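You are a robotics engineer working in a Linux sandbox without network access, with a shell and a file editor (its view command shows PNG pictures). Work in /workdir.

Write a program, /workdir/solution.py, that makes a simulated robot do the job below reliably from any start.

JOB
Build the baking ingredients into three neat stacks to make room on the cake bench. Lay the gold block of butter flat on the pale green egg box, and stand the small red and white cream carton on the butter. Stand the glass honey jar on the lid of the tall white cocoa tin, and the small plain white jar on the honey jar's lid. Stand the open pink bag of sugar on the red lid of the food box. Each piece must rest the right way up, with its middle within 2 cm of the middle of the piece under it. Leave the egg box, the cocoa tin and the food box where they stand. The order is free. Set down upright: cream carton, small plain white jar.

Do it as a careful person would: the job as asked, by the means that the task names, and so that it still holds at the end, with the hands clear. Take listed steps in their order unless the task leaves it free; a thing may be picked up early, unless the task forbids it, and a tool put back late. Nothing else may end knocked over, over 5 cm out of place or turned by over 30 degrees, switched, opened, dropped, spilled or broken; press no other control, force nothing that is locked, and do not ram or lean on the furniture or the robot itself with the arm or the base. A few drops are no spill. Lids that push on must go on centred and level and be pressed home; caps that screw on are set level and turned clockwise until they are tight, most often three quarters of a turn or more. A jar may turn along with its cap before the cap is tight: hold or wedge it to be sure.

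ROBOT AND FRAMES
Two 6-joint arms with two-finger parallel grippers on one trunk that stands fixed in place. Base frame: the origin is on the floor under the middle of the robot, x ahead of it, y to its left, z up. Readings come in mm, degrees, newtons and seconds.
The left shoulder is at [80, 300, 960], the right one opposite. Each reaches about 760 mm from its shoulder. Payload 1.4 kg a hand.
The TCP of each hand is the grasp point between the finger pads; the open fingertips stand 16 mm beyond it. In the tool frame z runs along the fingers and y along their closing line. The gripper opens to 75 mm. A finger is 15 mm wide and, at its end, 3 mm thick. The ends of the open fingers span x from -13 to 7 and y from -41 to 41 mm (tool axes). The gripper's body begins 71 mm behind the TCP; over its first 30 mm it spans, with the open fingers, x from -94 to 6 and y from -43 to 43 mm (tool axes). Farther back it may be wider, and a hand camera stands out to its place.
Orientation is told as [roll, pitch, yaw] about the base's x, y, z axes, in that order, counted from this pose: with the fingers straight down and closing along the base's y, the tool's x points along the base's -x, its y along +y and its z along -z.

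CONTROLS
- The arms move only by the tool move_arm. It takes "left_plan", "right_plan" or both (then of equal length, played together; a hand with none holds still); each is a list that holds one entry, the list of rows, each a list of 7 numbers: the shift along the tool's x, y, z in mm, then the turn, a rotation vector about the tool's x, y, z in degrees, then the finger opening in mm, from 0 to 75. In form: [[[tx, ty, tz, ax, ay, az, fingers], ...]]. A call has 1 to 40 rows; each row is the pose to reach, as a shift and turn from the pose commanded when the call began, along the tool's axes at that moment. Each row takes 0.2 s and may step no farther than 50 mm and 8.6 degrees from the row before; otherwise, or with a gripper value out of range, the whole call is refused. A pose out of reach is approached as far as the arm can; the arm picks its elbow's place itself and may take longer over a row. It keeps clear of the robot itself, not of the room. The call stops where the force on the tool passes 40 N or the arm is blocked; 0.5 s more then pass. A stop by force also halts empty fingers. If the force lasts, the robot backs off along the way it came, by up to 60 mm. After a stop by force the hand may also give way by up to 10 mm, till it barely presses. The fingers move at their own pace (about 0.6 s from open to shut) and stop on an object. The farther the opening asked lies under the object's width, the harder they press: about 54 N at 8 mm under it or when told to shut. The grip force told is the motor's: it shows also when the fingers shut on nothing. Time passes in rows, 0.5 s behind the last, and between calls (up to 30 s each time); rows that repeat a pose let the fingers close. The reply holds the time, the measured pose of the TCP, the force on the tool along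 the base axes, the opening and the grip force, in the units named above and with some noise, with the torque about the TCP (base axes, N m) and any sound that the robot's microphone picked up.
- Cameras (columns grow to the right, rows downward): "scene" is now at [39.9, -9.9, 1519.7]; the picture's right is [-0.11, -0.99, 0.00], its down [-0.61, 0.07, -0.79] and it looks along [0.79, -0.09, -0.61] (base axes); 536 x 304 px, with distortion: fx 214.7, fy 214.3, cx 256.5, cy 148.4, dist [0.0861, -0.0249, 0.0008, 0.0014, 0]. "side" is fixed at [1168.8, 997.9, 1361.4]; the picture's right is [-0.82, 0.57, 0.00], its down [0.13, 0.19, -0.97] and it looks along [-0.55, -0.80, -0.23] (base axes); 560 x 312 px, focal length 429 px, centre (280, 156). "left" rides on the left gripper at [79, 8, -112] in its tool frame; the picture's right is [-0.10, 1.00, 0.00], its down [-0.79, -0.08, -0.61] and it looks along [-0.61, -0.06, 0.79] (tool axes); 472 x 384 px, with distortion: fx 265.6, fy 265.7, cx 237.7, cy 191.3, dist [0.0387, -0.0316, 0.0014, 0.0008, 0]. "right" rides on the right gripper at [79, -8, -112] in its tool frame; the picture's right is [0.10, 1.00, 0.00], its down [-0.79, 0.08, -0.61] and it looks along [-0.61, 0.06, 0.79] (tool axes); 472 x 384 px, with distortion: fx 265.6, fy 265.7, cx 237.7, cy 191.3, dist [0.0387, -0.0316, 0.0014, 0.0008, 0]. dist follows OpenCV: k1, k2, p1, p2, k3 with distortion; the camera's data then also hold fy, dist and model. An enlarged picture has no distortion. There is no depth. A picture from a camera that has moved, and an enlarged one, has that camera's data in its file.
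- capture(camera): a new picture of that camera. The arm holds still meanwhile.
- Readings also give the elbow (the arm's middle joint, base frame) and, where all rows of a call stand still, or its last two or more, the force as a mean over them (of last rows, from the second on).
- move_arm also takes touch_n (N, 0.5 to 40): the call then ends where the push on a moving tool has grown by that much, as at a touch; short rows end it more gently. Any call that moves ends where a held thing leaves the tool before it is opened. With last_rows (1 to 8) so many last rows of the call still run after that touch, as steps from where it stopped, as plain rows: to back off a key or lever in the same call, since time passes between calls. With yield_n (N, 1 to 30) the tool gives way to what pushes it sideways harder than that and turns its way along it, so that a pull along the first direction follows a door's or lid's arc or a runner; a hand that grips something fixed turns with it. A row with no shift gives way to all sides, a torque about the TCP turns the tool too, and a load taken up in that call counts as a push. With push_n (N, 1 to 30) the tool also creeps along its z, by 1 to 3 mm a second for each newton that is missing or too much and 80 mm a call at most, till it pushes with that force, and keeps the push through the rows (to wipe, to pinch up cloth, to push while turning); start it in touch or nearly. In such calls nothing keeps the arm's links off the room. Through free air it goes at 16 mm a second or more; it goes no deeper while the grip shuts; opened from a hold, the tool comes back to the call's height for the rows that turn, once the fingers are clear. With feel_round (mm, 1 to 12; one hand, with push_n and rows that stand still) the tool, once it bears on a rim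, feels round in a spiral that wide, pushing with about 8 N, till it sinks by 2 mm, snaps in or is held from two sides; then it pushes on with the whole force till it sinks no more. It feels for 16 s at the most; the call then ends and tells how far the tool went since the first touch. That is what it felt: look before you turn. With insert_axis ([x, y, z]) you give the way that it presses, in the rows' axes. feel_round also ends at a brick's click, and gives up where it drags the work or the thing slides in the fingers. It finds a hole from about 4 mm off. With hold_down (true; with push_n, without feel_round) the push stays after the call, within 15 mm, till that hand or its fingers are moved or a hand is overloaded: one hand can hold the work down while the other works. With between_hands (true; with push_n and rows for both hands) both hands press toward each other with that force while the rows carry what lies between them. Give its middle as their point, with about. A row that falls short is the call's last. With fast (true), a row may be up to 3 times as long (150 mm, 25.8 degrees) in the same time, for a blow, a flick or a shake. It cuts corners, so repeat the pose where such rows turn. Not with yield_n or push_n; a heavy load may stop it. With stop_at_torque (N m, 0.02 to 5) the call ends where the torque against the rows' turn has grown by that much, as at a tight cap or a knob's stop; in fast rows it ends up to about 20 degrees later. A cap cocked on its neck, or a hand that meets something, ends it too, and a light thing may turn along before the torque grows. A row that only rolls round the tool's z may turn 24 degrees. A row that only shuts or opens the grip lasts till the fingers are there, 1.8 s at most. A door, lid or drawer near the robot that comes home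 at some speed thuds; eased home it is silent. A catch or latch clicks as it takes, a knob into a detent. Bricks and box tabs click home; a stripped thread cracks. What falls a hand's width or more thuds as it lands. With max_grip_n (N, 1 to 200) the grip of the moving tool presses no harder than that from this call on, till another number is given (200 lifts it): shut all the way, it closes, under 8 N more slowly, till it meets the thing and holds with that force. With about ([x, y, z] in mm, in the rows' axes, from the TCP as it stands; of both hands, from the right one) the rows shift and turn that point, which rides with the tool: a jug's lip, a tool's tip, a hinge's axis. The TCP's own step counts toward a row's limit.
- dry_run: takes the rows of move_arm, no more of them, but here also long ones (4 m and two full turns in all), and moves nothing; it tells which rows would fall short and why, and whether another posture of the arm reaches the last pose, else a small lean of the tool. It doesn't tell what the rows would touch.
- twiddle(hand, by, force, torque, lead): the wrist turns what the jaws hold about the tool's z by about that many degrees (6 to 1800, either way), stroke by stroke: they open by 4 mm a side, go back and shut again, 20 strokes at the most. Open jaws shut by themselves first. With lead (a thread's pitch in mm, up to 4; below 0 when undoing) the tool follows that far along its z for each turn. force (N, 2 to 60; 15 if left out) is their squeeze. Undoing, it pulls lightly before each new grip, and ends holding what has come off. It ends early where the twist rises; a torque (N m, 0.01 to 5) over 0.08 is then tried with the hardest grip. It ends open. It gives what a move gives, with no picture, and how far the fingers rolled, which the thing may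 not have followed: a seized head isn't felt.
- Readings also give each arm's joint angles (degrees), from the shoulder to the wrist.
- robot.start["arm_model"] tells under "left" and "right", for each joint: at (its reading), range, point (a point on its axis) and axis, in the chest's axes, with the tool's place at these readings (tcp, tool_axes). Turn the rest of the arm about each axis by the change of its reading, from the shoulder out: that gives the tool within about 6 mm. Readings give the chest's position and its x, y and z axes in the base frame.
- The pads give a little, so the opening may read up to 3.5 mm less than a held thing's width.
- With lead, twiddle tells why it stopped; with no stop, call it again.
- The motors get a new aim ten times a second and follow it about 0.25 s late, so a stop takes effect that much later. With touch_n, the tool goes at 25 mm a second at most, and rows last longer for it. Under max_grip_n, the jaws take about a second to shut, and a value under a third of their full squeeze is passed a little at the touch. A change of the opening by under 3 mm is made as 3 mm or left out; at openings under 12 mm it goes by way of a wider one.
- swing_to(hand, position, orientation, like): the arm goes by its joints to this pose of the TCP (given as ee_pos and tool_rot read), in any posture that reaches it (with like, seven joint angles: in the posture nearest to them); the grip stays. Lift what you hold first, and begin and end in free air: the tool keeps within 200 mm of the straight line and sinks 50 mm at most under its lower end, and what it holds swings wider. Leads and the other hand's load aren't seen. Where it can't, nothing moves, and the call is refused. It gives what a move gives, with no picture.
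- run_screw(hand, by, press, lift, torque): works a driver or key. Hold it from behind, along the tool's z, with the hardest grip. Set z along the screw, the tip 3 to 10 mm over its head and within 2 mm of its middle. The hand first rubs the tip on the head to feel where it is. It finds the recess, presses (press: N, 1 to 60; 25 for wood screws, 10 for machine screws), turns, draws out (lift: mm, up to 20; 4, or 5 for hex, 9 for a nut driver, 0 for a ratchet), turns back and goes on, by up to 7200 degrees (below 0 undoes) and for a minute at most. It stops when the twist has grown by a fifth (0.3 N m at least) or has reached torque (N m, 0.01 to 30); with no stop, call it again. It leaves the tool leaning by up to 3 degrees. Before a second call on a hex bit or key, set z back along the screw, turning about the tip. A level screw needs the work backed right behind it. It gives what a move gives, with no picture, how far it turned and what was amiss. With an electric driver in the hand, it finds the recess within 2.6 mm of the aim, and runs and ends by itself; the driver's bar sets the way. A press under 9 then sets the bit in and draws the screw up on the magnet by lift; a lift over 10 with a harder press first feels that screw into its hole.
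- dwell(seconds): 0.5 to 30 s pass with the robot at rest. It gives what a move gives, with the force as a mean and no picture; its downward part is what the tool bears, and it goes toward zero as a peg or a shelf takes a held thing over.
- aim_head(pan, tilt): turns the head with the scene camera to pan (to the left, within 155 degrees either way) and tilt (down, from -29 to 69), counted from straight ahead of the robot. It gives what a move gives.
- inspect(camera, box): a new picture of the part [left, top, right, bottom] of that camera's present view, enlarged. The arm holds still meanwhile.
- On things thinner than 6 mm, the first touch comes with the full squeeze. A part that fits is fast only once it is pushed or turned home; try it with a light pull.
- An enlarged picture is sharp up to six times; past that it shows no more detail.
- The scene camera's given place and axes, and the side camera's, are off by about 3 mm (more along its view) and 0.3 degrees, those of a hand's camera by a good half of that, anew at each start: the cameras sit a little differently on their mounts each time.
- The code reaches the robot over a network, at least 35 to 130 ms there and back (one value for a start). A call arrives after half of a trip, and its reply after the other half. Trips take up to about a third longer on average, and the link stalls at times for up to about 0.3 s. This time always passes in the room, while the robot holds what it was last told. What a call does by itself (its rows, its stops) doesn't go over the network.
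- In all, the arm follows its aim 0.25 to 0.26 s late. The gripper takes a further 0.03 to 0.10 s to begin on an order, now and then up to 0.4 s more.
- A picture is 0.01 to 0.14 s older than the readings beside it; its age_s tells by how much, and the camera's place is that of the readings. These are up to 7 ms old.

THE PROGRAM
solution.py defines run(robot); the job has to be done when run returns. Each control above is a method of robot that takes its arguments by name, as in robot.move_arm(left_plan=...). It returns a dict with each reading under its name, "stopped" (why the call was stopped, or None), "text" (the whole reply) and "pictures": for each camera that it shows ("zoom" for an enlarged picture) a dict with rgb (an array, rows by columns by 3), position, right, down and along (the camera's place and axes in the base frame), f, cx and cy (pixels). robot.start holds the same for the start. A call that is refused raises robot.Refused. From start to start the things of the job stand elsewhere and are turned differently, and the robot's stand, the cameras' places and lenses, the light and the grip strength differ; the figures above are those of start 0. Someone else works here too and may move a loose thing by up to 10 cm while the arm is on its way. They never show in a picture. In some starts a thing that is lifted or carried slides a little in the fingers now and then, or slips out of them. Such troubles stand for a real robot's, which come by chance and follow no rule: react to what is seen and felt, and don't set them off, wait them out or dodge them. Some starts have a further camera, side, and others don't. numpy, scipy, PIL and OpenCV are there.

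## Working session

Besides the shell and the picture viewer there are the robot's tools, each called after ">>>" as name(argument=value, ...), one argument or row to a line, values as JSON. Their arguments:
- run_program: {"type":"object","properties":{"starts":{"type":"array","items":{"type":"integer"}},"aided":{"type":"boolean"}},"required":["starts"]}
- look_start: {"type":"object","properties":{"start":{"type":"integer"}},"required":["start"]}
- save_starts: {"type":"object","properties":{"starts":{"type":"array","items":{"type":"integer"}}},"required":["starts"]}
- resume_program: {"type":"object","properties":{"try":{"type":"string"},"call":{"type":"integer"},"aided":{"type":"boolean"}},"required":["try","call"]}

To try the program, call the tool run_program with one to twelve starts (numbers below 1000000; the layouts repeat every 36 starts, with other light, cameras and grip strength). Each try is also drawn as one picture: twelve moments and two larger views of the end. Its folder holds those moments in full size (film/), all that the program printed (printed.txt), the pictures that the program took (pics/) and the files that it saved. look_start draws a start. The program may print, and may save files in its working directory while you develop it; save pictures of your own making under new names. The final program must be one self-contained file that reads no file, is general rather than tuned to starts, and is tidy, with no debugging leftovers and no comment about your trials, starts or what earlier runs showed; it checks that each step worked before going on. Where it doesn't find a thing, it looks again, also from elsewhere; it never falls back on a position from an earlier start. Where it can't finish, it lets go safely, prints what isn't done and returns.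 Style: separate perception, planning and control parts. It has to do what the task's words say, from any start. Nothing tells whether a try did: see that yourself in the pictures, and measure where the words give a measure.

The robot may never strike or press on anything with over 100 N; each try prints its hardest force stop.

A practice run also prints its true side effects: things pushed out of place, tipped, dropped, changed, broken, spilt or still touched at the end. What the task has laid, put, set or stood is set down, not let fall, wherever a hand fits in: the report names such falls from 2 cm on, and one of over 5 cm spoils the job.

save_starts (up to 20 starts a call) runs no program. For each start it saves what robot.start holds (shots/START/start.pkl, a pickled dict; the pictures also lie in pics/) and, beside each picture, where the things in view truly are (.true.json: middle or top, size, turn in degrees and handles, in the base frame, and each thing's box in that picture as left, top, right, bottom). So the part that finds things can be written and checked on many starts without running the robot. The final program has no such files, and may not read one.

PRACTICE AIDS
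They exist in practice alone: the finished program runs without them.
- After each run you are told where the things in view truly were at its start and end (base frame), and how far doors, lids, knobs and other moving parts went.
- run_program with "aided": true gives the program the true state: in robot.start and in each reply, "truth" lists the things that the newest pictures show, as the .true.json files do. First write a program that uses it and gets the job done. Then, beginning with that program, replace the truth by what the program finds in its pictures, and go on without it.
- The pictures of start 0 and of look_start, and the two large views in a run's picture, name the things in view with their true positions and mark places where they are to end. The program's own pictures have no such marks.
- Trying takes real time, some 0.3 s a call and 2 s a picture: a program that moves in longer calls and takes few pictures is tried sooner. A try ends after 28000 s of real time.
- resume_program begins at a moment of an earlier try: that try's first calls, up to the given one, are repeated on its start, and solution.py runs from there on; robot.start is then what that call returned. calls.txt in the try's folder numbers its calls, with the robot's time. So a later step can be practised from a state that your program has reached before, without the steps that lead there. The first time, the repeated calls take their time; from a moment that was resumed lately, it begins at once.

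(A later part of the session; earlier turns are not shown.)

```bash
cd /workdir && cat src/55_eyes.py src/60_planning.py
```

```text
# ======================================================================================
# Perception: the cameras
# ======================================================================================

WORK_AREA = np.concatenate([grid(np.arange(340, 901, 20), np.arange(-620, 501, 20), COUNTER_Z).reshape(-1, 3),
                            grid(np.arange(380, 801, 20), np.arange(-460, 461, 20), COUNTER_Z + 140).reshape(-1, 3)])


class RoomCamera:
    """A camera that stays where it is, and enlarges what it is asked to show."""

    DETAIL = 0.9  # mm a pixel

    def __init__(self, robot, name):
        self.robot, self.name = robot, name
        data = robot.start["pictures"][name]
        self.overview = Picture.of(data)
        self.distortion = data.get("dist", (0.0, 0.0))[:2]

    def show(self, points):
        """One enlarged picture that holds the points, or None if they are out of view."""
        overview = self.overview
        size = np.array(overview.valid.shape[::-1])
        pixels = overview.project(points)
        spread = np.minimum(np.sum(overview.rays(pixels)[:, :2] ** 2, axis=-1, keepdims=True), 2.5)
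        pixels += (pixels - overview.centre) * spread * (self.distortion[0] + self.distortion[1] * spread)
        pixels = pixels[np.all((pixels > 0) & (pixels < size), axis=-1)]
        if len(pixels) == 0:
            return None
        zoom = np.clip(length(points.mean(axis=0) - overview.eye) / overview.focal / self.DETAIL, 1, 6)
        low, high = np.maximum(pixels.min(0) - 3, 0), np.minimum(pixels.max(0) + 3, size)
        shapes = size / zoom, size[::-1] / zoom, np.full(2, np.sqrt(size.prod()) / zoom)
        box = np.minimum(min(shapes, key=lambda shape: np.ceil((high - low) / shape / 0.9).prod()), size)
        counts = np.ceil(np.maximum(high - low - box, 0) / box / 0.88).astype(int) + 1
        steps = [np.linspace(a, b, n) if n > 1 else [(a + b) / 2] for a, b, n in zip(low, high - box, counts)]
        corners = np.clip(list(itertools.product(*steps)), 0, size - box)
        nearest = np.argmin(np.abs((pixels[:, None] - corners - box / 2) / box).max(axis=-1), axis=1)
        tiles = []
        for corner in corners[np.unique(nearest)]:
            reply = self.robot.inspect(camera=self.name, box=[int(round(n)) for n in (*corner, *(corner + box))])
            tiles.append(Picture.of(reply["pictures"]["zoom"]))
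        return stitch(tiles)


def around(things, reach):
    """Points on and round the things."""
    ring = np.pad(direction(np.arange(0, 360, 30)), ((0, 0), (0, 1)))
    return np.array([[*thing.xy, z] + point for thing in things for z in (thing.foot, thing.top + 10)
                     for share in (0.4, 1) for point in share * (length(thing.kind.footprint[:2]) + reach) * ring])


class Lookout:
    """Takes the pictures and keeps the bench up to date."""

    FREE_ROWS = 275  # of a hand camera's picture; the gripper's body fills the rest
    LEAST_BELIEF, LEAST_EDGES, ALIKE = 0.06, 0.09, 0.5

    def __init__(self, robot, hands):
        self.robot, self.hands = robot, hands
        self.scene = RoomCamera(robot, "scene")
        panorama = self.scene.show(WORK_AREA)
        self.bench = Bench(find_edge(panorama))
        self.casts = {"scene": colour_cast(panorama)}
        self.last_view, self.last_bench = View(panorama, self.casts["scene"]), self.bench
        self.beliefs = {}  # how clearly each thing showed when it was first found

    def sighting(self, hand):
        picture = Picture.of(self.robot.capture(camera=hand.side)["pictures"][hand.side])
        picture.valid[self.FREE_ROWS:] = False
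        fingers = finger_spheres(hand.opening)
        picture = picture.without_spheres(carry(hand.read_pose, fingers[:, :3]), fingers[:, 3] + 2)
        return Sighting(picture, hand.joints, hand.play)

    def hand_view(self, hand, sighting):
        return View(sighting.true_picture(hand.model), self.casts[hand.side])

    def scene_view(self, points):
        picture = self.scene.show(points)
        for hand in self.hands.values():
            centres, radii = arm_spheres(hand.model, hand.pose, hand.joints, hand.opening)
            picture = picture.without_spheres(centres, radii + 4)
        return View(picture, self.casts["scene"])

    def load_picture(self, hand):
        """The hand camera's picture, and where the load should be in it."""
        return self.sighting(hand).true_picture(hand.model), Thing(hand.load.kind, hand.pose @ hand.load.pose)

    def _places(self, kind):
        """Where a thing may stand: on the counter, or on the thing that it belongs on."""
        places = grid(np.arange(340, 860, 10.0), np.arange(-520, 500, 10.0), COUNTER_Z).reshape(-1, 3)
        places = places[self.bench.depth(places) > 10]
        support = self.bench.things.get(RESTS_ON.get(kind))
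        if support is not None:
            on_top = grid(*(np.arange(-half, half + 1, 6) for half in support.kind.footprint[:2]), support.kind.height)
            places = np.concatenate([places, carry(support.pose, on_top.reshape(-1, 3))])
        return places

    def _uncovered(self):
        return [kind for kind in self.bench.things if not self.bench.is_covered(kind)]

    def _has_changed(self, thing, view, others):
        """Whether the view clearly differs from the last survey's where this thing would be."""
        alike = likeness(thing, self.last_view, view, others + self.last_bench.others(thing.kind))
        return alike is not None and alike < self.ALIKE

    def search(self, hand_views):
        """Look all over the last survey's view and the hands' views for the things that are missing."""
        views = [self.last_view] + hand_views
        for _ in range(2):
            for kind in self.bench.missing:
                thing, strength = find(kind, self._places(kind), views, self.bench.others())
                if strength > max(self.LEAST_BELIEF, 0.45 * self.beliefs.get(kind, 0)):
                    self.bench = self.bench.with_thing(thing)
                    self.beliefs.setdefault(kind, min(strength, belief(thing, views[:1], self.bench.others(kind), 3)[1]))
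        self.last_bench = self.bench

    def _follow(self, kind, view):
        """A thing where it is thought to be, or where it has newly turned up; None if it shows nowhere."""
        usual, others = self.beliefs[kind], self.bench.others(kind)
        here, strength = belief(self.bench.things[kind], [view], others)
        if strength < 0.7 * usual:
            there, rival = find(kind, self._places(kind), [view], others)
            if rival > max(1.6 * strength, 0.55 * usual, self.LEAST_BELIEF) and self._has_changed(there, view, others):
                return there
        return here if strength > max(0.4 * usual, self.LEAST_BELIEF / 2) else None

    def survey(self):
        """With the arms out of the way, find anew whatever has been moved."""
        view = self.scene_view(WORK_AREA if self.bench.missing else around(self.bench.others(), 90))
        for kind in sorted(self.bench.things, key=lambda kind: -self.bench.things[kind].foot):
            thing = self.bench.things[kind]
            if self.bench.is_covered(kind):
                continue
            if thing is not self.last_bench.things.get(kind) or self._has_changed(thing, view, self.bench.others(kind)):
                thing = self._follow(kind, view)
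                self.bench = self.bench.with_thing(thing) if thing else self.bench.without(kind)
        self.last_view, self.last_bench = view, self.bench

    def look_closely(self, hand, kind):
        """Check that nothing has been moved, and give the piece before the hand, placed sideways by the hand's camera."""
        view = self.scene_view(around(self.bench.others(), 30))
        for other in self._uncovered():
            self._check_unmoved(other, view, self.bench)
        piece, sideways = self.bench.things[kind], hand.pose[:3, 1] * [1, 1, 0]
        motions = np.pad([sideways, np.cross(sideways, Z), Z], ((0, 0), (0, 3)))
        seen, edges = fit_outline(piece, [self.hand_view(hand, self.sighting(hand))], self.bench.others(kind), motions, [5] * 3)
        if edges < self.LEAST_EDGES:
            self.bench = self.bench.without(kind)
            raise Trouble(f"the {kind.name} is not before the hand")
        return Thing(kind, frame(sideways * ((seen.middle - piece.middle) @ sideways)) @ piece.pose)

    def check_support(self, hand, kind):
        """Check that the thing under a hovering load has not been moved."""
        bench = self.bench.with_thing(Thing(hand.load.kind, hand.pose @ hand.load.pose))
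        self._check_unmoved(kind, self.scene_view(around([bench.things[kind]], 30)), bench)

    def _check_unmoved(self, kind, view, bench):
        thing, others = bench.things[kind], bench.others(kind)
        if self._has_changed(thing, view, others):
            seen, strength = belief(thing, [view], others)
            if strength < 0.7 * self.beliefs[kind] or length(seen.xy - thing.xy) > 5:
                raise Mishap(f"the {kind.name} has been moved")


# ======================================================================================
# Planning: the room that an arm takes
# ======================================================================================

WIDE_OPEN, STANDOFF = 75.0, 80.0
LIFTS = (38, 30, 23, 16)  # the first that is within reach

# Spheres as (x, y, z, radius) in the left tool's frame; a finger's y counts from its pad.
FINGER = np.array([(x, y, z, radius) for xs, y, z, radius in (
    ((-11, 5), 1.5, 14, 2.5), ((-14, 5), 3.5, 0, 4), ((-25, -10, 2), 6, -20, 6.5),
    ((-55, -25, 0), 12, -45, 12), ((-78, -50, -25, -2), 24, -65, 13)) for x in xs])
PALM = np.array([(x, y, -75, 17) for x in (-78, -45, -10) for y in (-30, 0, 30)]
                + [(-44, 0, -110, 30), (-44, 0, -150, 30), (15, 0, -120, 8), (35, 0, -120, 8), (55, 4, -120, 8),
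                   (85, 8, -120, 18)])
ARM_SHARES = np.array([np.interp(np.arange(6), [at - 1, at, at + 1], [0, 1, 0])
                       for at in np.r_[1:3:1 / 6, 3, 3.5]])
ARM_RADIUS = 45.0


def finger_spheres(opening):
    finger = FINGER + [0, opening / 2, 0, 0]
    return np.concatenate([finger, finger * [1, -1, 1, 1]])


def arm_spheres(model, frames, joints, opening=WIDE_OPEN):
    """Centres and radii of spheres that cover an arm and its hand."""
    hand = np.concatenate([finger_spheres(opening), PALM * [1, np.sign(model.kinematics.pillar[1]), 1, 1]])
    arm = carry(model.seat, ARM_SHARES @ model.kinematics.skeleton(joints))
    return np.concatenate([carry(frames, hand[:, :3]), arm], -2), np.r_[hand[:, 3], [ARM_RADIUS] * len(ARM_SHARES)]


def hull_points(thing):
    outline = outline_points(*thing.kind.footprint, 3, 3)
    return carry(thing.pose, np.array([(x, y, z) for x, y in outline for z in (0, thing.kind.height / 2)]))


def margins(model, stances, bench, load=None):
    """For each stance the gap to the bench and its things, the reach to spare, and the joints.

    A load is a thing placed in the tool's frame.
    """
    frames = stance_frames(stances)
    joints, room = model.solve(frames)
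    gaps, fine = np.zeros(room.shape), room > 0
    centres, radii = arm_spheres(model, frames[fine], joints[fine])
    if load is not None:
        centres = np.concatenate([centres, carry(frames[fine], hull_points(load))], -2)
        radii = np.pad(radii, (0, centres.shape[-2] - len(radii)))
    gaps[fine] = (bench.distance(centres) - radii).min(axis=-1)
    return gaps, room, joints


def shifted(stances, back=0.0, up=0.0):
    """Stances drawn back along the fingers and raised."""
    return stances + np.pad(up * Z - back * stance_frames(stances)[..., :3, 2], [(0, 0)] * (np.ndim(stances) - 1) + [(0, 3)])


def on_side(side, stances):
    """Stances of the left hand, mirrored for the right one."""
    return np.array(stances, float) * np.array([1, SIDES[side]])[[0, 1, 0, 1, 0, 1]]


def stance_distance(a, b):
    return np.maximum(length(b[..., :3] - a[..., :3]), 5.5 * length(b[..., 3:] - a[..., 3:]))


PARKED = (130, 520, 1030, 60, 10, 0)
SIGHTING_STANCES = ((270, 280, 1070, 25, 50, 90), (260, 180, 1250, -30, 65, 90), (490, 200, 1170, -40, 70, 90),
                    (500, 40, 1160, 0, 72, 90), (380, 250, 1150, -10, 30, 0), (480, -50, 1165, -15, 57, -90),
                    (520, 170, 1155, -45, 52, -90), (480, 280, 1200, 15, 45, -70), (440, 380, 1210, 0, 75, -95))
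LOOKING_STANCES = ((330, 360, 1110, -25, 42, 0), (320, 190, 1120, -10, 40, 0), (330, 40, 1130, -30, 45, 0))


# ======================================================================================
# Planning: grips and their order
# ======================================================================================

LEANS = np.r_[0:40:10, 40:101:5]
HEADINGS = np.arange(-102.0, 103, 6)
LEAST_GAP, LEAST_ROOM = -1.0, 6.0


@dataclass(frozen=True, eq=False)
class Move:
    """One piece taken from where it stands to a goal, by one hand."""

    side: str
    piece: Thing
    goal: Thing
    grip: np.ndarray  # height over the piece's foot, distance back from its middle, lean
    pick: np.ndarray
    place: np.ndarray
    cost: float

    @property
    def load(self):
        """The piece in the tool's frame, with its x along the hand's heading."""
        return Thing(self.goal.kind, np.linalg.inv(stance_frames(self.place)) @ self.goal.pose)

    def aimed_at(self, piece):
        """The same move for a piece that stands a little differently."""
        turned = wrap(piece.yaw - self.piece.yaw, piece.kind.symmetry) if piece.kind.symmetry else 0
        return replace(self, piece=piece, pick=grip_stances(piece.pose[:3, 3], self.grip[None], self.pick[3] + turned)[0, 0])


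def grip_stances(foot, grips, headings):
    """Stances for each grip and heading at a piece with its foot at this point."""
    height, back, lean, heading = np.broadcast_arrays(*grips.T[..., None], headings)
    xy = foot[:2] - back[..., None] * direction(heading)
    return np.stack([xy[..., 0], xy[..., 1], foot[2] + height, heading, lean, 0 * lean], -1)


def grips_for(kind):
    """The grips at which the palm and the camera stay clear of the piece."""
    grips = np.array(list(itertools.product(kind.grip_heights, kind.grip_backs, LEANS)), float)
    piece = Thing(kind, np.eye(4))
    palms = carry(stance_frames(grip_stances(np.zeros(3), grips, 0)[:, 0]), PALM[:, :3])
    return grips[(piece.distance(palms) - PALM[:, 3]).min(axis=-1) > 5]


def grip_costs(model, stances, bench):
    """How hard it is to come to each stance along the fingers and to lift from it; infinite if it can't be done."""
    gap, room, joints = margins(model, stances, bench)
    for back, up in ((0, LIFTS[-1]), (STANDOFF, 0), (STANDOFF * 0.6, 0), (STANDOFF * 0.3, 0)):
        fine = (gap > LEAST_GAP) & (room > LEAST_ROOM)
        more_gap, more_room, _ = margins(model, shifted(stances[fine], back, up), bench)
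        gap[fine], room[fine] = np.minimum(gap[fine], more_gap), np.minimum(room[fine], more_room)
    headroom = model.solve(stance_frames(shifted(stances, up=LIFTS[0])))[1]
    costs = (np.maximum(15 - gap, 0) / 4) ** 2 + 2 * np.maximum(3 - gap, 0) ** 2
    costs += (np.maximum(40 - np.minimum(room, headroom), 0) / 14) ** 2
    costs += ((joints[..., 4] - 90) / 35) ** 2 + (joints[..., 5] / 60) ** 2
    return np.where((gap > LEAST_GAP) & (room > LEAST_ROOM), costs, np.inf)


def lifted(model, stance):
    stances = np.array([shifted(stance, up=lift) for lift in LIFTS])
    return stances[np.argmax(np.minimum(model.solve(stance_frames(stances))[1], LEAST_ROOM))]


def best_stances(model, foot, grips, headings, bench):
    """For each grip its best stance at a foot point, and the cost of that."""
    stances = grip_stances(foot, grips, headings)
    costs = grip_costs(model, stances, bench)
    best = np.arange(len(grips)), np.argmin(costs, axis=1)
    return stances[best], costs[best]


def top_middle(thing):
    return np.r_[thing.xy, thing.top]


class Planner:
    """Chooses the hand, the grip and the order, and sets pieces aside where that is needed."""

    TIGHT = 14.0  # the cost above which a detour is weighed up

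    def __init__(self, models):
        self.models = models
        self.setbacks, self.failures = [], []

    def note_setback(self, move, by_chance):
        """A piece that gives trouble is left till later; a grip that does so is avoided."""
        self.setbacks.append(move.piece.kind)
        if not by_chance or self.setbacks.count(move.piece.kind) > 2:
            self.failures.append(move)

    def picks(self, bench, kind):
        """The ways to take a piece: for each hand its grips, their stances and their costs."""
        piece, grips = bench.things[kind], grips_for(kind)
        headings = wrap(piece.yaw + np.arange(0, 360, kind.symmetry)) if kind.symmetry else HEADINGS
        result = {}
        for side, model in self.models.items():
            stances, costs = best_stances(model, piece.pose[:3, 3], grips, headings, bench.without(kind))
            costs += (grips[:, 1] / 14) ** 2 + ((grips[:, 0] - kind.grip_heights[0]) / 15) ** 2
            costs += sum(8.0 * (np.abs(grips[:, 2] - failure.grip[2]) <= 10) for failure in self.failures
                         if (failure.piece.kind, failure.side) == (kind, side))
            fine = np.isfinite(costs)
            if fine.any():
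                result[side] = grips[fine], stances[fine], costs[fine]
        return result

    def move(self, bench, kind, foot, picks=None):
        """The best way to bring a piece's foot to a point, or None."""
        moves = []
        for side, (grips, stances, costs) in (self.picks(bench, kind) if picks is None else picks).items():
            places, more = best_stances(self.models[side], foot, grips, HEADINGS, bench.without(kind))
            i = np.argmin(costs + more)
            goal = Thing.standing(kind, foot, places[i, 3], foot[2])
            moves.append(Move(side, bench.things[kind], goal, grips[i], stances[i], places[i], costs[i] + more[i]))
        return min((move for move in moves if np.isfinite(move.cost)), key=lambda move: move.cost, default=None)

    def stacking(self, bench, kind):
        return self.move(bench, kind, top_middle(bench.things[RESTS_ON[kind]]))

    @staticmethod
    def due(bench):
        """The pieces that are free to be put on a support that is ready for them."""
        return [kind for kind, support in RESTS_ON.items()
                if kind in bench.things and not bench.is_stacked(kind) and not bench.is_covered(kind)
                and bench.is_stacked(support)]

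    def sequence(self, bench):
        """The cheapest of the longest rows of stacking moves."""
        rows = {frozenset(): (0.0, [], bench)}
        for _ in RESTS_ON:
            longer = {}
            for done, (cost, moves, state) in rows.items():
                for move in filter(None, (self.stacking(state, kind) for kind in self.due(state))):
                    key = done | {move.piece.kind}
                    total = cost + move.cost - len(moves) * max(self.setbacks.count(move.piece.kind) - 1, 0)
                    if total < longer.get(key, [np.inf])[0]:
                        longer[key] = total, moves + [move], state.with_thing(move.goal)
            if not longer:
                break
            rows = longer
        return min(rows.values(), key=lambda row: row[0])[1]

    def detour(self, bench, wanted):
        """The cheapest move that sets a piece aside so that a wanted one can be stacked, and the cost of both."""
        options = []
        for kind in RESTS_ON:
            if kind not in bench.things or bench.is_stacked(kind) or bench.is_covered(kind):
                continue
            picks, rest = self.picks(bench, kind), bench.without(kind)
            helped = [other for other in wanted if other is kind or self.stacking(rest, other)]
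            if not picks or not helped:
                continue
            for move in filter(None, (self.move(bench, kind, spot, picks) for spot in free_spots(bench, kind))):
                for after in filter(None, (self.stacking(bench.with_thing(move.goal), other) for other in helped)):
                    options.append((move.cost + after.cost + length(move.goal.xy - move.piece.xy) / 150, move))
        return min(options, key=lambda option: option[0], default=(np.inf, None))

    def next_move(self, bench):
        moves = self.sequence(bench)
        if not moves:
            return self.detour(bench, self.due(bench))[1]
        if moves[0].cost > self.TIGHT:
            cost, detour = self.detour(bench, [moves[0].piece.kind])
            if cost < moves[0].cost - 4:
                return detour
        return moves[0]


def free_spots(bench, kind):
    """Points on the counter's bare front strip, among the things, with room for a piece."""
    ys = [thing.xy[1] for thing in bench.things.values()]
    radius = length(kind.footprint[:2])
    spots = grid(kind.footprint[0] + np.array([18, 65]), np.arange(min(ys) - 120, max(ys) + 100, 40), COUNTER_Z).reshape(-1, 3)
    spots[:, 0] += bench.edge[0] + bench.edge[1] * spots[:, 1]
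    room = np.min([thing.distance(spots + 10 * Z) for thing in bench.others(kind)], axis=0)
    return spots[(room > radius + 15) & (length(spots[:, :2] - bench.things[kind].xy) > 20)]


# ======================================================================================
# Planning: routes
# ======================================================================================

def leg_costs(model, starts, ends, bench, load, terminals):
    """The cost of straight legs, infinite where they come too near to something. A load is kept low, over the counter."""
    lengths = stance_distance(starts, ends)
    shares = np.linspace(0, 1, int(lengths.max() / 20) + 3)[:, None]
    stances = starts[..., None, :] * (1 - shares) + ends[..., None, :] * shares
    gaps, room, _ = margins(model, stances, bench, load)
    fine = True
    for found, at_terminals in zip((gaps, room), margins(model, terminals, bench, load)):
        eased = at_terminals - 2 + 0.1 * stance_distance(stances[..., None, :], terminals)
        fine &= (found > np.minimum(12, eased.min(axis=-1))).all(axis=-1)
    weights = 1 + (np.maximum(45 - gaps, 0) / 10) ** 2
    if load is not None:
        feet = carry(stance_frames(stances), load.pose[None, :3, 3])[..., 0, :]
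        weights += np.maximum(40 - bench.depth(feet), 0) / 10 + (feet[..., 2] - COUNTER_Z) / 200
    return np.where(fine, lengths * weights.mean(axis=-1), np.inf)


def via_stances(start, goal, level, count=300):
    """Stances to pass through: straight above both ends, and scattered above and before the line between them."""
    random = np.random.default_rng(0)
    above = [shifted(end, up=height) for end in (start, goal) for height in (20, 45, 70, 100, 135, 170)]
    scattered = start + (goal - start) * np.clip(random.uniform(-0.4, 1.4, (count, 1)), 0, 1)
    offsets = random.uniform([-200, -100, 0, -20, -15, 0], [40, 100, 260, 20, 30, 0], (count, 6))
    offsets[:, 4] *= not level
    return np.concatenate([above, scattered + offsets * random.random((count, 1))])


def route(model, start, goal, bench, load=None):
    """Stances that lead to the goal clear of everything; a load stays level."""
    terminals = np.array([start, goal], float)
    vias = via_stances(*terminals, level=load is not None)
    gaps, room, _ = margins(model, vias, bench, load)
    vias = np.concatenate([terminals[:1], vias[(gaps > 12) & (room > 8)][:45]])
    first, last = (leg_costs(model, *legs, bench, load, terminals) for legs in ((start, vias), (vias, goal)))
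    i, j = np.nonzero(np.isfinite(first[:, None] + last))
    costs = first[i] + last[j] + 25 * (np.sign(i) + np.sign(j))
    if len(costs):
        costs += leg_costs(model, vias[i], vias[j], bench, load, terminals)
    if not np.isfinite(costs).any():
        raise Trouble("there is no clear way")
    best = np.argmin(costs)
    return [vias[k] for k in (i[best], j[best]) if k] + [terminals[1]]
```

```bash
cd /workdir && cat src/70_control.py src/80_job.py
```

```text
# ======================================================================================
# Control
# ======================================================================================

FREE, LADEN, CAREFUL = 42.0, 24.0, 10.0  # paces, mm a row
MOST_ROWS = 40


@dataclass(frozen=True, eq=False)
class Leg:
    """A stance to go to, the pace, and whether the arm is to bear its load there."""

    stance: np.ndarray
    pace: float
    bears: bool = False


def pose_gap(wanted, found):
    """Shift and turn from one pose to another, along the base's axes."""
    return six_of(frame(wanted[:3, 3] - found[:3, 3], wanted[:3, :3] @ found[:3, :3].T))


def small_steps(poses):
    """The poses after the first, with more put between them where a step is too long for a row."""
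    result = []
    for before, after in zip(poses, poses[1:]):
        step = six_of(np.linalg.inv(before) @ after)
        count = int(max(length(step[:3]) / 48, length(step[3:]) / 8.3)) + 1
        result += [before @ nudge(step * i / count) for i in range(1, count + 1)]
    return np.array(result)


class Hand:
    """Drives one soft arm to true stances: each joint is commanded ahead by what friction and the load take."""

    GIVE = np.degrees(1e-3) / np.array([80, 80, 80, 10.5, 10, 10])  # degrees for each N mm
    FRICTION = np.array([0.55, 0.5, 0.55, 0.75, 0.45, 0.55])        # degrees, till better is learnt
    LOAD_FRICTION = np.array([0, 0.13, 0.15, 0.04, 0.04, 0])        # shares of the sag
    SURPLUS = 0.08     # a load is carried a little high, so that it lands as the arm lets go of its weight

    def __init__(self, robot, side):
        start = robot.start
        chest = frame(start["chest position"], np.array(start["chest axes"]).T)
        self.robot, self.side = robot, side
        self.kinematics = Kinematics(start["arm_model"][side], chest)
        self.model = ArmModel(self.kinematics)
        self.joints, self.play = self.kinematics.at, np.zeros(6)
        self._read(start)
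        self.command = self.read_pose
        self.stance, self.bears = np.r_[self.read_pose[:3, 3], 0, 0, 0], False
        self.friction, self.bias = self.FRICTION, np.zeros(6)
        self.fingers, self.load, self.held_width = WIDE_OPEN, None, 0.0

    def _read(self, reply):
        rotation = Rotation.from_euler("xyz", reply[f"{self.side}_tool_rot"], degrees=True).as_matrix()
        self.read_pose = frame(reply[f"{self.side}_ee_pos"], rotation @ FINGERS_DOWN)
        joints = self.kinematics.inverse(self.read_pose)[0]
        self.play = np.clip(self.play + self.joints - joints, -ArmModel.PLAY, ArmModel.PLAY)
        self.joints = joints
        self.opening = reply[f"{self.side}_opening"]

    @property
    def pose(self):
        """Where the tool truly is."""
        return self.model.correction(self.joints, self.play) @ self.read_pose

    @property
    def error(self):
        return pose_gap(stance_frames(self.stance), self.pose)

    def _sag(self, joints):
        if self.load is None:
            return np.zeros_like(joints)
        return self.load.kind.weight * self.GIVE * self.kinematics.levers(joints, self.load.middle)

    def sag_at(self, stance):
        """How far from its command the tool would hang with the load in the air."""
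        joints = self.model.solve(stance_frames(stance))[0]
        sag = self._sag(joints)
        lead = sag * (1 + self.LOAD_FRICTION) + np.sign(sag) * self.friction
        return length(pose_gap(*self.kinematics.forward(np.array([joints, joints + lead])))[:3])

    def _path(self, legs):
        """A stance and the share of the load borne for each row, easing in and out of every leg."""
        knots = np.array([[*knot.stance, knot.bears] for knot in (self, *legs)], float)
        weight = 0 if self.load is None else self.load.kind.weight
        rows = np.maximum(1.5 * stance_distance(knots[:-1, :6], knots[1:, :6]) / [leg.pace for leg in legs],
                          np.abs(np.diff(knots[:, 6])) * (2 + 0.7 * weight))
        if self.load is not None:
            rows *= min(1, (MOST_ROWS - 2 - len(legs)) / (rows.sum() + 1))
        path = []
        for start, end, count in zip(knots, knots[1:], rows.astype(int) + 1):
            share = np.arange(1, count + 1)[:, None] / count
            path += list(start + (end - start) * share * share * (3 - 2 * share))
        path = np.array(path + path[-1:])
        return path[:, :6], path[:, 6:]

    def _trends(self, joints):
        """For each row, the way in which each joint has to slide, from -1 to 1."""
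        steps = np.diff(joints, axis=0, prepend=[self.joints + self.play]) / 0.15
        return np.array(list(itertools.accumulate(steps, lambda trend, step: np.clip(trend + step, -1, 1),
                                                  initial=np.zeros(6)))[1:])

    def _commands(self, joints, sags, trends):
        leads = self.bias + (1 + self.SURPLUS) * sags + trends * (self.friction + self.LOAD_FRICTION * np.abs(sags))
        return self.kinematics.forward(np.clip(joints + leads, *(self.kinematics.limits + [1, -1]).T))

    def _learn(self, wanted, trend):
        missing = (wanted - self.joints - self.play) * np.abs(trend)
        self.friction = np.clip(self.friction + 0.45 * missing * trend, 0.05, 1.7)
        self.bias = np.clip(self.bias + 0.3 * missing, -0.8, 0.8)

    def _play(self, poses, **options):
        """Send poses as rows; gives the reason if the robot stopped."""
        poses = small_steps([self.command, *poses])
        for first in range(0, len(poses), MOST_ROWS):
            part = poses[first:first + MOST_ROWS]
            rows = [[*row, self.fingers] for row in six_of(np.linalg.inv(self.command) @ part).round(3).tolist()]
            reply = self.robot.move_arm(**{f"{self.side}_plan": [rows]}, **options)
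            self._read(reply)
            if reply["stopped"]:
                self.command = self.read_pose
                return reply["stopped"]
            self.command = part[-1]
        return ""

    def go(self, *legs):
        """Move along the legs; with a load, in a single call."""
        stances, shares = self._path(legs)
        joints = self.model.solve(stance_frames(stances))[0]
        sags = shares * self._sag(joints)
        trends = self._trends(joints + self.SURPLUS * sags)
        stopped = self._play(self._commands(joints, sags, trends))
        self.stance, self.bears = stances[-1], legs[-1].bears
        if self.load is not None and ("left the tool" in stopped or abs(self.opening - self.held_width) > 3.5):
            name, self.load = self.load.kind.name, None
            self._catch_up(stances)
            raise Mishap(f"the {name} slipped out of the fingers")
        if stopped:
            self._catch_up(stances)
            raise Trouble(f"the {self.side} arm {stopped}")
        if self.load is None:
            self._learn(joints[-1], trends[-1])

    def _catch_up(self, stances):
        """Hold the tool where a move along these stances has left it."""
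        self.stance = stances[np.argmin(length((stances[:, :3] - self.pose[:3, 3]) * [1, 1, 0.3]))]
        self.stay()
        self.bears = self.load is not None
        self.synchronise()

    def stay(self):
        """Take the place where the tool has got to as the one that is wanted."""
        self.stance = np.r_[self.pose[:3, 3], self.stance[3:]]

    def synchronise(self):
        """Command the wanted stance outright, so that later rows count from a known pose."""
        joints = self.model.solve(stance_frames(self.stance))[0]
        command = self._commands(joints, self.bears * self._sag(joints), 0)
        angles = Rotation.from_matrix(command[:3, :3] @ FINGERS_DOWN).as_euler("xyz", degrees=True)
        try:
            reply = self.robot.swing_to(hand=self.side, position=command[:3, 3].tolist(), orientation=angles.tolist())
        except self.robot.Refused:
            return
        self._read(reply)
        self.command = command

    def settle(self, tolerance=1.5):
        """Take out what friction leaves; gives the distance that remains."""
        for _ in range(4):
            error = self.error
            if length(error[:3]) < tolerance and length(error[3:]) < 0.6 * tolerance:
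                break
            self.go(Leg(self.stance, CAREFUL))
        return length(self.error[:3])

    def close_in(self, stance):
        """Go where the fingers may touch something, which must not be learnt as friction; gives the distance that remains."""
        learnt = self.friction, self.bias
        self.go(Leg(stance, CAREFUL))
        distance = self.settle(2.0)
        self.friction, self.bias = learnt
        return distance

    def _set_fingers(self, opening, **options):
        self.fingers = opening
        self._play([self.command] * 4, **options)

    def grip(self, load, width):
        """Shut the fingers on a piece of this width."""
        self._set_fingers(0.0, max_grip_n=load.kind.squeeze)
        if not -8 < self.opening - width < 5:
            raise Trouble(f"the fingers did not close on the {load.kind.name}")
        self.load, self.held_width = load, self.opening

    def set_down(self, legs, stance):
        """Carry the load along the legs and land it; gives whether it has come to stand on something."""
        self.go(*legs, *(Leg(shifted(stance, up=-3), CAREFUL, bears) for bears in (True, False)))
        return self._rest()

    def _rest(self):
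        """Take the strain off the arm; gives whether the tool stays up, which it can't with a load that hangs free."""
        for _ in range(3):
            self.stay()
            self.go(Leg(self.stance, CAREFUL))
            if self.error[2] < 3:
                return True
        return False

    def release(self):
        """Open the fingers; a load that still hangs in them is let down first."""
        if self.bears:
            with contextlib.suppress(Trouble):
                self._rest()
        self._set_fingers(WIDE_OPEN)
        self.load, self.bears = None, False
        self.stay()

    def wait(self):
        self._read(self.robot.dwell(seconds=0.5))


# ======================================================================================
# The job
# ======================================================================================

class Job:
    MOST_MOVES, MOST_SEARCHES = 20, 4
    LEAST_FIXES = 3
    MOST_SLIDE = 14.0
    # A call that ends with the tool sagging much more than this counts as blocked, and the load sinks.
    MOST_SAG_OVER_COUNTER, MOST_SAG_OVER_STACK = 76.0, 62.0

    def __init__(self, robot):
        self.robot = robot
        self.hands = {side: Hand(robot, side) for side in SIDES}
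        self.planner = Planner({})
        self.lookout = None

    @property
    def bench(self):
        return self.lookout.bench

    def set_up(self):
        """Take the arms out of the picture, find out how they truly move, and find the things."""
        for hand in self.hands.values():
            back = hand.stance - [60, 0, 0, 0, 0, 0]
            hand.go(*(Leg(stance, FREE) for stance in (back, shifted(back, up=100), on_side(hand.side, PARKED))))
            hand.synchronise()
        self.lookout = Lookout(self.robot, self.hands)
        grain = Grain(self.lookout.last_view.picture)
        self.lookout.search([view for hand in self.hands.values() for view in self.calibrate(hand, grain)])
        self.lookout.survey()

    def calibrate(self, hand, grain):
        """Show a hand's camera the counter, and give its views; an arm that can't be placed by them is not used."""
        calibration = Calibration(hand.kinematics, grain)
        for offset in (0, [-25, 30, 0, 0, -4, 0]):
            sightings = []
            for stance in on_side(hand.side, np.add(SIGHTING_STANCES, offset)):
                hand.go(Leg(stance, FREE))
                hand.wait()
                sightings.append(self.lookout.sighting(hand))
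            hand.go(Leg(on_side(hand.side, PARKED), FREE))
            calibration.add_all(sightings)
            if len(calibration.fixes) >= self.LEAST_FIXES:
                self.planner.models[hand.side] = hand.model = calibration.model
                self.lookout.casts[hand.side] = np.median([colour_cast(s.true_picture(hand.model)) for s in sightings], axis=0)
                return [self.lookout.hand_view(hand, sighting) for sighting in sightings]
        return []

    def look_round(self):
        """Look for missing things with the hands' cameras too, from before the counter."""
        views = []
        for hand in (self.hands[side] for side in self.planner.models):
            for stance in on_side(hand.side, LOOKING_STANCES):
                with contextlib.suppress(Trouble):
                    self.travel(hand, stance)
                    hand.wait()
                    views.append(self.lookout.hand_view(hand, self.lookout.sighting(hand)))
            self.park(hand)
        self.lookout.survey()
        self.lookout.search(views)

    def travel(self, hand, goal):
        hand.go(*(Leg(stance, FREE) for stance in route(hand.model, hand.stance, goal, self.bench)))

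    def park(self, hand):
        try:
            self.travel(hand, on_side(hand.side, PARKED))
        except Trouble:
            hand.go(Leg(shifted(hand.stance, back=50, up=30), CAREFUL))
            self.travel(hand, on_side(hand.side, PARKED))
        hand.synchronise()

    def laden_way(self, hand, move, start, end):
        """The legs that carry a move's piece to just above a stance."""
        way = route(hand.model, start, lifted(hand.model, end), self.bench.without(move.piece.kind), move.load)
        return [Leg(stance, LADEN, True) for stance in way]

    def take(self, hand, move):
        kind = move.piece.kind
        hand.go(Leg(shifted(move.pick, back=0.75 * STANDOFF), CAREFUL))
        if hand.settle() > 6 or hand.close_in(move.pick) > 6:
            raise Trouble(f"the {hand.side} hand does not get to the {kind.name}")
        hand.grip(move.load, kind.width_at(move.grip[0]))

    def transfer(self, hand, move, way):
        """Lift, carry and set down, with a look after the lift and before the landing if the load is light enough."""
        kind, aloft = move.piece.kind, lifted(hand.model, move.pick)
        gripped = self.lookout.load_picture(hand)
        legs, slide = [Leg(move.pick, CAREFUL, True), Leg(aloft, CAREFUL, True)], 0
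        if hand.sag_at(aloft) < self.MOST_SAG_OVER_COUNTER:
            hand.go(*legs)
            legs, slide = [], slide_between(gripped, self.lookout.load_picture(hand), self.bench)
            if slide > self.MOST_SLIDE:
                hand.set_down([], shifted(move.pick, up=slide))
                raise Mishap(f"the {kind.name} slid in the fingers")
        legs += way
        if hand.sag_at(way[-1].stance) < self.MOST_SAG_OVER_STACK:
            hand.go(*legs)
            legs, slide = [], slide_between(gripped, self.lookout.load_picture(hand), self.bench)
            if move.goal.foot > COUNTER_Z:
                self.lookout.check_support(hand, RESTS_ON[kind])
        stands = hand.set_down(legs, shifted(move.place, up=min(slide, self.MOST_SLIDE)))
        offset = hand.pose[:3, 3] - move.place[:3]
        if not (stands and length(offset[:2]) < 16 and -10 < offset[2] < 30):
            legs = [Leg(hand.stance, CAREFUL, True), Leg(way[-1].stance, CAREFUL, True)]
            hand.set_down(legs + self.laden_way(hand, move, way[-1].stance, move.pick), move.pick)
            raise Trouble(f"the {kind.name} did not come to rest where it should")
        self.lookout.bench = self.bench.with_thing(move.goal)

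    def carry_out(self, move):
        """Make one move; if it goes wrong with the piece in the air, the piece is put back."""
        hand = self.hands[move.side]
        self.travel(hand, shifted(move.pick, back=STANDOFF))
        hand.settle(3.0)
        move = move.aimed_at(self.lookout.look_closely(hand, move.piece.kind))
        way = self.laden_way(hand, move, lifted(hand.model, move.pick), move.place)
        try:
            self.take(hand, move)
            self.transfer(hand, move, way)
        except Trouble:
            if hand.bears:
                hand.set_down(self.laden_way(hand, move, hand.stance, move.pick), move.pick)
            raise
        finally:
            hand.release()
            hand.go(Leg(shifted(hand.stance, back=STANDOFF), CAREFUL))

    def work(self):
        self.set_up()
        searches = 0
        for _ in range(self.MOST_MOVES):
            if self.bench.missing and searches < self.MOST_SEARCHES:
                searches += 1
                self.look_round()
            move = self.planner.next_move(self.bench)
            if move is None:
                return
            try:
                self.carry_out(move)
            except Trouble as trouble:
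                print(f"Trying again: {trouble}.")
                self.planner.note_setback(move, by_chance=isinstance(trouble, Mishap))
            self.park(self.hands[move.side])
            self.lookout.survey()

    def report(self):
        for kind, support in RESTS_ON.items():
            off_centre = self.bench.off_centre(kind) if self.lookout else np.inf
            if off_centre < 20:
                print(f"The {kind.name} stands on the {support.name}, {off_centre:.0f} mm from its middle.")
            else:
                print(f"Not done: the {kind.name} does not stand on the middle of the {support.name}.")


def run(robot):
    job = Job(robot)
    try:
        job.work()
    except (Trouble, robot.Refused) as trouble:
        print(f"Giving up: {trouble}.")
    job.report()
```

```bash
cd /workdir && sed -n 130,190p src/20_things.py && sed -n 1,25p src/30_pictures.py && cat dev/mock2.py dev/recs.py dev/tend.py dev/t10.py dev/build.py dev/ed.py
```

```text
        sizes = (np.interp(height, outlines[:, 0], outlines[:, i]) for i in (1, 2, 3))
        return (outline_distance(points, *sizes) < -depth) & (height > depth) & (height < self.kind.height - depth)

    def distance(self, points):
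        """Distance from the upright prism round the thing."""
        points = self.local(points)
        beside = outline_distance(points, *self.kind.footprint)
        beyond = np.abs(points[..., 2] - self.kind.height / 2) - self.kind.height / 2
        return np.hypot(np.maximum(beside, 0), np.maximum(beyond, 0)) + np.minimum(np.maximum(beside, beyond), 0)


@dataclass
class Bench:
    """What is known of the counter: its front edge as x = edge[0] + edge[1] * y, and the things on it."""

    edge: np.ndarray
    things: dict = field(default_factory=dict)

    def depth(self, points):
        """How far behind the front edge."""
        return points[..., 0] - self.edge[0] - self.edge[1] * points[..., 1]

    def distance(self, points):
        """Distance from the counter or the nearest thing."""
        counter = np.hypot(np.minimum(self.depth(points), 0), np.maximum(points[..., 2] - COUNTER_Z, 0))
        return np.min([counter] + [thing.distance(points) for thing in self.things.values()], axis=0)

    def edge_hides(self, points, eye):
        """Which points the counter's edge hides from an eye that is before and below it."""
        before, behind = -self.depth(eye), self.depth(points)
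        return (before > 0) & (behind > 0) & (before * (points[..., 2] - COUNTER_Z - 4) < behind * (COUNTER_Z + 4 - eye[2]))

    @property
    def missing(self):
        return [kind for kind in KINDS if kind not in self.things]

    def others(self, *kinds):
        return [thing for kind, thing in self.things.items() if kind not in kinds]

    def with_thing(self, thing):
        return Bench(self.edge, {**self.things, thing.kind: thing})

    def without(self, *kinds):
        return Bench(self.edge, {thing.kind: thing for thing in self.others(*kinds)})

    def off_centre(self, kind):
        """How far a piece is from the middle of what it belongs on; infinite if it is not on it."""
        piece, support = self.things.get(kind), self.things.get(RESTS_ON[kind])
        if piece is None or support is None or abs(piece.foot - support.top) > 8:
            return np.inf
        return length(piece.xy - support.xy)

    def is_stacked(self, kind):
        """Whether a thing is a stack's base, or stands well on the finished part of its stack."""
        if kind not in RESTS_ON:
            return kind in self.things
        return self.off_centre(kind) < WELL_CENTRED and self.is_stacked(RESTS_ON[kind])

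    def is_covered(self, kind):
        thing = self.things[kind]
        return any(thing.distance(other.pose[:3, 3]) < 8 and other.foot > thing.foot + 20 for other in self.others(kind))


# ======================================================================================
# Perception: pictures
# ======================================================================================

@dataclass
class Picture:
    """A picture without distortion and the frame of the camera that took it."""

    rgb: np.ndarray
    pose: np.ndarray
    focal: float
    centre: np.ndarray
    valid: np.ndarray

    @staticmethod
    def of(data):
        rgb = np.ascontiguousarray(data["rgb"])
        valid = np.full(rgb.shape[:2], 255, np.uint8)
        focal, centre = data["f"], np.array([data["cx"], data["cy"]]) - 0.5
        if "dist" in data:
            lens = np.array([[focal, 0, centre[0]], [0, data["fy"], centre[1]], [0, 0, 1]])
            ideal = np.array([[focal, 0, centre[0]], [0, focal, centre[1]], [0, 0, 1]])
            rgb, valid = (cv2.undistort(image, lens, np.array(data["dist"]), None, ideal) for image in (rgb, valid))
"""Dev-only: an ideal arm, to catch coding errors."""
import sys,os,pickle,json; sys.path.insert(0,'/workdir/dev'); sys.path.insert(0,'/workdir')
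import build; build.build()
from core import *
class Mock:
    class Refused(Exception): pass
    def __init__(s,n):
        s.start=pickle.load(open(f'/workdir/shots/{n}/start.pkl','rb'));s.r=dict(s.start,stopped=None);s.n=n
        s.c={a:frame(s.r[a+'_ee_pos'],Rotation.from_euler('xyz',s.r[a+'_tool_rot'],degrees=True).as_matrix()@FINGERS_DOWN) for a in SIDES}
        s.start['truth']=json.load(open(f'/workdir/shots/{n}/pics/000_scene.true.json'))['things']
    def put(s,a):
        s.r[a+'_ee_pos']=list(s.c[a][:3,3]);s.r[a+'_tool_rot']=list(Rotation.from_matrix(s.c[a][:3,:3]@FINGERS_DOWN).as_euler('xyz',degrees=True))
    def move_arm(s,**kw):
        for a in SIDES:
            if a+'_plan' in kw:
                rows=kw[a+'_plan'][0];assert len(rows)<=40,len(rows);s.r['time_s']+=.2*len(rows)+.5
                s.c[a]=s.c[a]@nudge(np.array(rows[-1][:6]));s.put(a);s.r[a+'_opening']=max(rows[-1][6],58)
        return dict(s.r)
    def swing_to(s,**kw): return dict(s.r)
    def capture(s,camera): return {'pictures':{camera:s.start['pictures'][camera]}}
    def inspect(s,camera,box): return {'pictures':{'zoom':s.start['pictures'][camera]}}
    def dwell(s,seconds): return dict(s.r)
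if __name__=='__main__':
    Job.LEAST_FIXES=0;Lookout.LEAST_EDGES=-1;Job.MOST_MOVES=2
    import solution; d=f'/workdir/tmp/mock_start{sys.argv[1]}';os.makedirs(d,exist_ok=True);os.chdir(d); solution.run(Mock(int(sys.argv[1])))
from util import *
import spy
BY={k.name:k for k in KINDS}
def load(run):
    out=[]
    with open(f'/workdir/runs/{run}/rec.pkl','rb') as f:
        while True:
            try: out.append(pickle.load(f))
            except EOFError: break
    return out
def truth(d): return {BY[n]:Thing.standing(BY[n],o['centre'][:2],o['yaw'],o['foot_top_z'][0]) for n,o in d['truth'].items()}
def bench(d): return Bench(d['edge'],{BY[n]:Thing(BY[n],p) for n,p in d['bench'].items()})
def view(d): return View(spy.unP(d['pic']),d['casts'].get(d.get('side','scene'),np.ones(3)))
def crop(pic,t,margin=25,size=330):
    px=pic.project(carry(t.pose,SURFACES[t.kind].corners.reshape(-1,3)));lo,hi=px.min(0)-margin,px.max(0)+margin;c=(lo+hi)/2;s=size/(hi-lo).max()
    M=np.array([[s,0,size/2-s*c[0]],[0,s,size/2-s*c[1]]]);rgb=cv2.warpAffine(pic.rgb,M,(size,size),flags=cv2.INTER_CUBIC)
    return Picture(rgb,pic.pose,pic.focal*s,pic.centre*s+M[:,2],cv2.warpAffine(pic.valid.astype(np.uint8),M,(size,size))>0)
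def offset(d):
    """scene frame minus truth, from the things on the counter"""
    B,Tr=bench(d),truth(d);v=[B.things[k].xy-Tr[k].xy for k in (BUTTER,EGG_BOX,FOOD_BOX,CARTON) if k in Tr and k in B.things and length(B.things[k].xy-Tr[k].xy)<25]
    return np.median(v,axis=0)
def kin(D,side):
    p=D[0];chest=frame(p['chest'][0],np.array(p['chest'][1]).T);return Kinematics(p['model'][side],chest)
def tour(D):
    """true pictures of the calibration tours, by side"""
    out={}
    for d,side in zip([d for d in D if d['tag']=='cal'],('left','right')):
        S=[Sighting(spy.unP(p),j,pl) for p,j,pl in d['sight']]
        if len(d['errors'])==25: m=ArmModel(kin(D,side),d['errors'])
        else: C=Calibration(kin(D,side),Grain(spy.unP(D[0]['pic'])));C.add_all(S);m=C.model
        out[side]=[s.true_picture(m) for s in S]
    return out
def first(r):
    """scene view, tour views, edge and truth of a start, cached"""
    f=f'/workdir/tmp/first_{r}.pkl'
    if not os.path.exists(f):
        D=load(r);S=[d for d in D if d['tag']=='scene'];d=S[0];T=truth(d);v=view(d)
        o=np.median([belief(T[k],[v],[t for t in T.values() if t.kind is not k],16)[0].xy-T[k].xy for k in (BUTTER,FOOD_BOX,CARTON,EGG_BOX,COCOA_TIN) if k in T],axis=0)
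        pickle.dump((d['pic'],{s:[spy.P(p) for p in ps] for s,ps in tour(D).items()},d['edge'],{k.name:frame([*o,0])@t.pose for k,t in T.items()}),open(f,'wb'))
    pic,tr,edge,T=pickle.load(open(f,'rb'));pic=spy.unP(pic);V=[View(pic,colour_cast(pic))]
    for s,ps in tr.items():
        ps=[spy.unP(p) for p in ps];cast=np.median([colour_cast(p) for p in ps],axis=0);V+=[View(p,cast) for p in ps]
    return V,edge,{BY[n]:Thing(BY[n],p) for n,p in T.items()}
RUNS=sorted(os.path.basename(os.path.dirname(p)) for p in glob.glob('/workdir/runs/0[2-9]*/rec.pkl') if p.split('/')[-2][:3] not in('020','022'))
def shifted_truth(d):
    o=offset(d);return {k:Thing(k,frame([*o,0])@t.pose) for k,t in truth(d).items()}
def models(D): return {s:ArmModel(kin(D,s),d['errors']) for d,s in zip([d for d in D if d['tag']=='cal'],('left','right'))}
from recs import *
for run in sys.argv[1:]:
    R=load(run);Tr=truth(R[-1]);side={d['kind']:d['side'][0] for d in R if d['tag']=='load'};T0=truth([d for d in R if d['tag']=='scene'][0])
    print(run[4:].ljust(9),' | '.join(f'{k.name[:5]} {side.get(k.name)} {str((Tr[k].xy-Tr[s].xy).round().astype(int)):9}' for k,s in RESTS_ON.items() if k in Tr and s in Tr),'|| moved',*(f'{length(Tr[k].xy-T0[k].xy):.0f}' for k in (EGG_BOX,FOOD_BOX,COCOA_TIN)))
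from recs import *
D=load('023_start36');d=[d for d in D if d['tag']=='scene'][-1];B=bench(d);M=models(D);P=Planner(M)
print(B.edge,{k.name:(t.pose[:3,3],round(t.yaw)) for k,t in B.things.items()})
k=BUTTER;piece=B.things[k];grips=grips_for(k)
for side,m in M.items():
    st=grip_stances(piece.pose[:3,3],grips,np.array([wrap(piece.yaw,180)]))[:,0]
    gap,room,j=margins(m,st,B.without(k));gap2,room2,_=margins(m,shifted(st,STANDOFF),B.without(k))
    for i in np.argsort(-np.minimum(gap,gap2))[:8]: print(side,grips[i],gap[i].round(1),room[i].round(),gap2[i].round(1),room2[i].round(), [ (o.kind.name[:3],(o.distance(arm_spheres(m,stance_frames(st[i]),j[i])[0])-arm_spheres(m,stance_frames(st[i]),j[i])[1]).min().round(1)) for o in B.others(k)][:4])
print({s:(v[0],v[2]) for s,v in P.picks(B,k).items()})
for side,m in M.items():
    st,c=best_stances(m,top_middle(B.things[EGG_BOX]),grips,HEADINGS,B.without(k));print(side,[(grips[i],st[i,3],c[i].round(1)) for i in np.argsort(c)[:60] if grips[i][1]==20 and np.isfinite(c[i])])
import glob,os
def build():
    text=''.join(open(f).read() for f in sorted(glob.glob('/workdir/src/[0-9]*.py')))
    p='/workdir/dev/core.py'
    if not os.path.exists(p) or open(p).read()!=text:
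        open(p+str(os.getpid()),'w').write(text);os.replace(p+str(os.getpid()),p)
if __name__=='__main__': build()
import os;os.chdir('/workdir')
def sub(path,old,new,count=1):
    t=open(path).read();assert old in t,(path,old);open(path,'w').write(t.replace(old,new) if count==0 else t.replace(old,new,count))
def between(path,a,b,new):
    t=open(path).read();i=t.index(a);j=t.index(b,i) if b else len(t);open(path,'w').write(t[:i]+new+t[j:])
G,T,PI,CO,OU,FI,CA,EY,PL,CT,JB=['src/'+n+'.py' for n in '10_geometry 20_things 30_pictures 40_colour 42_outline 44_find 50_calib 55_eyes 60_planning 70_control 80_job'.split()]
```

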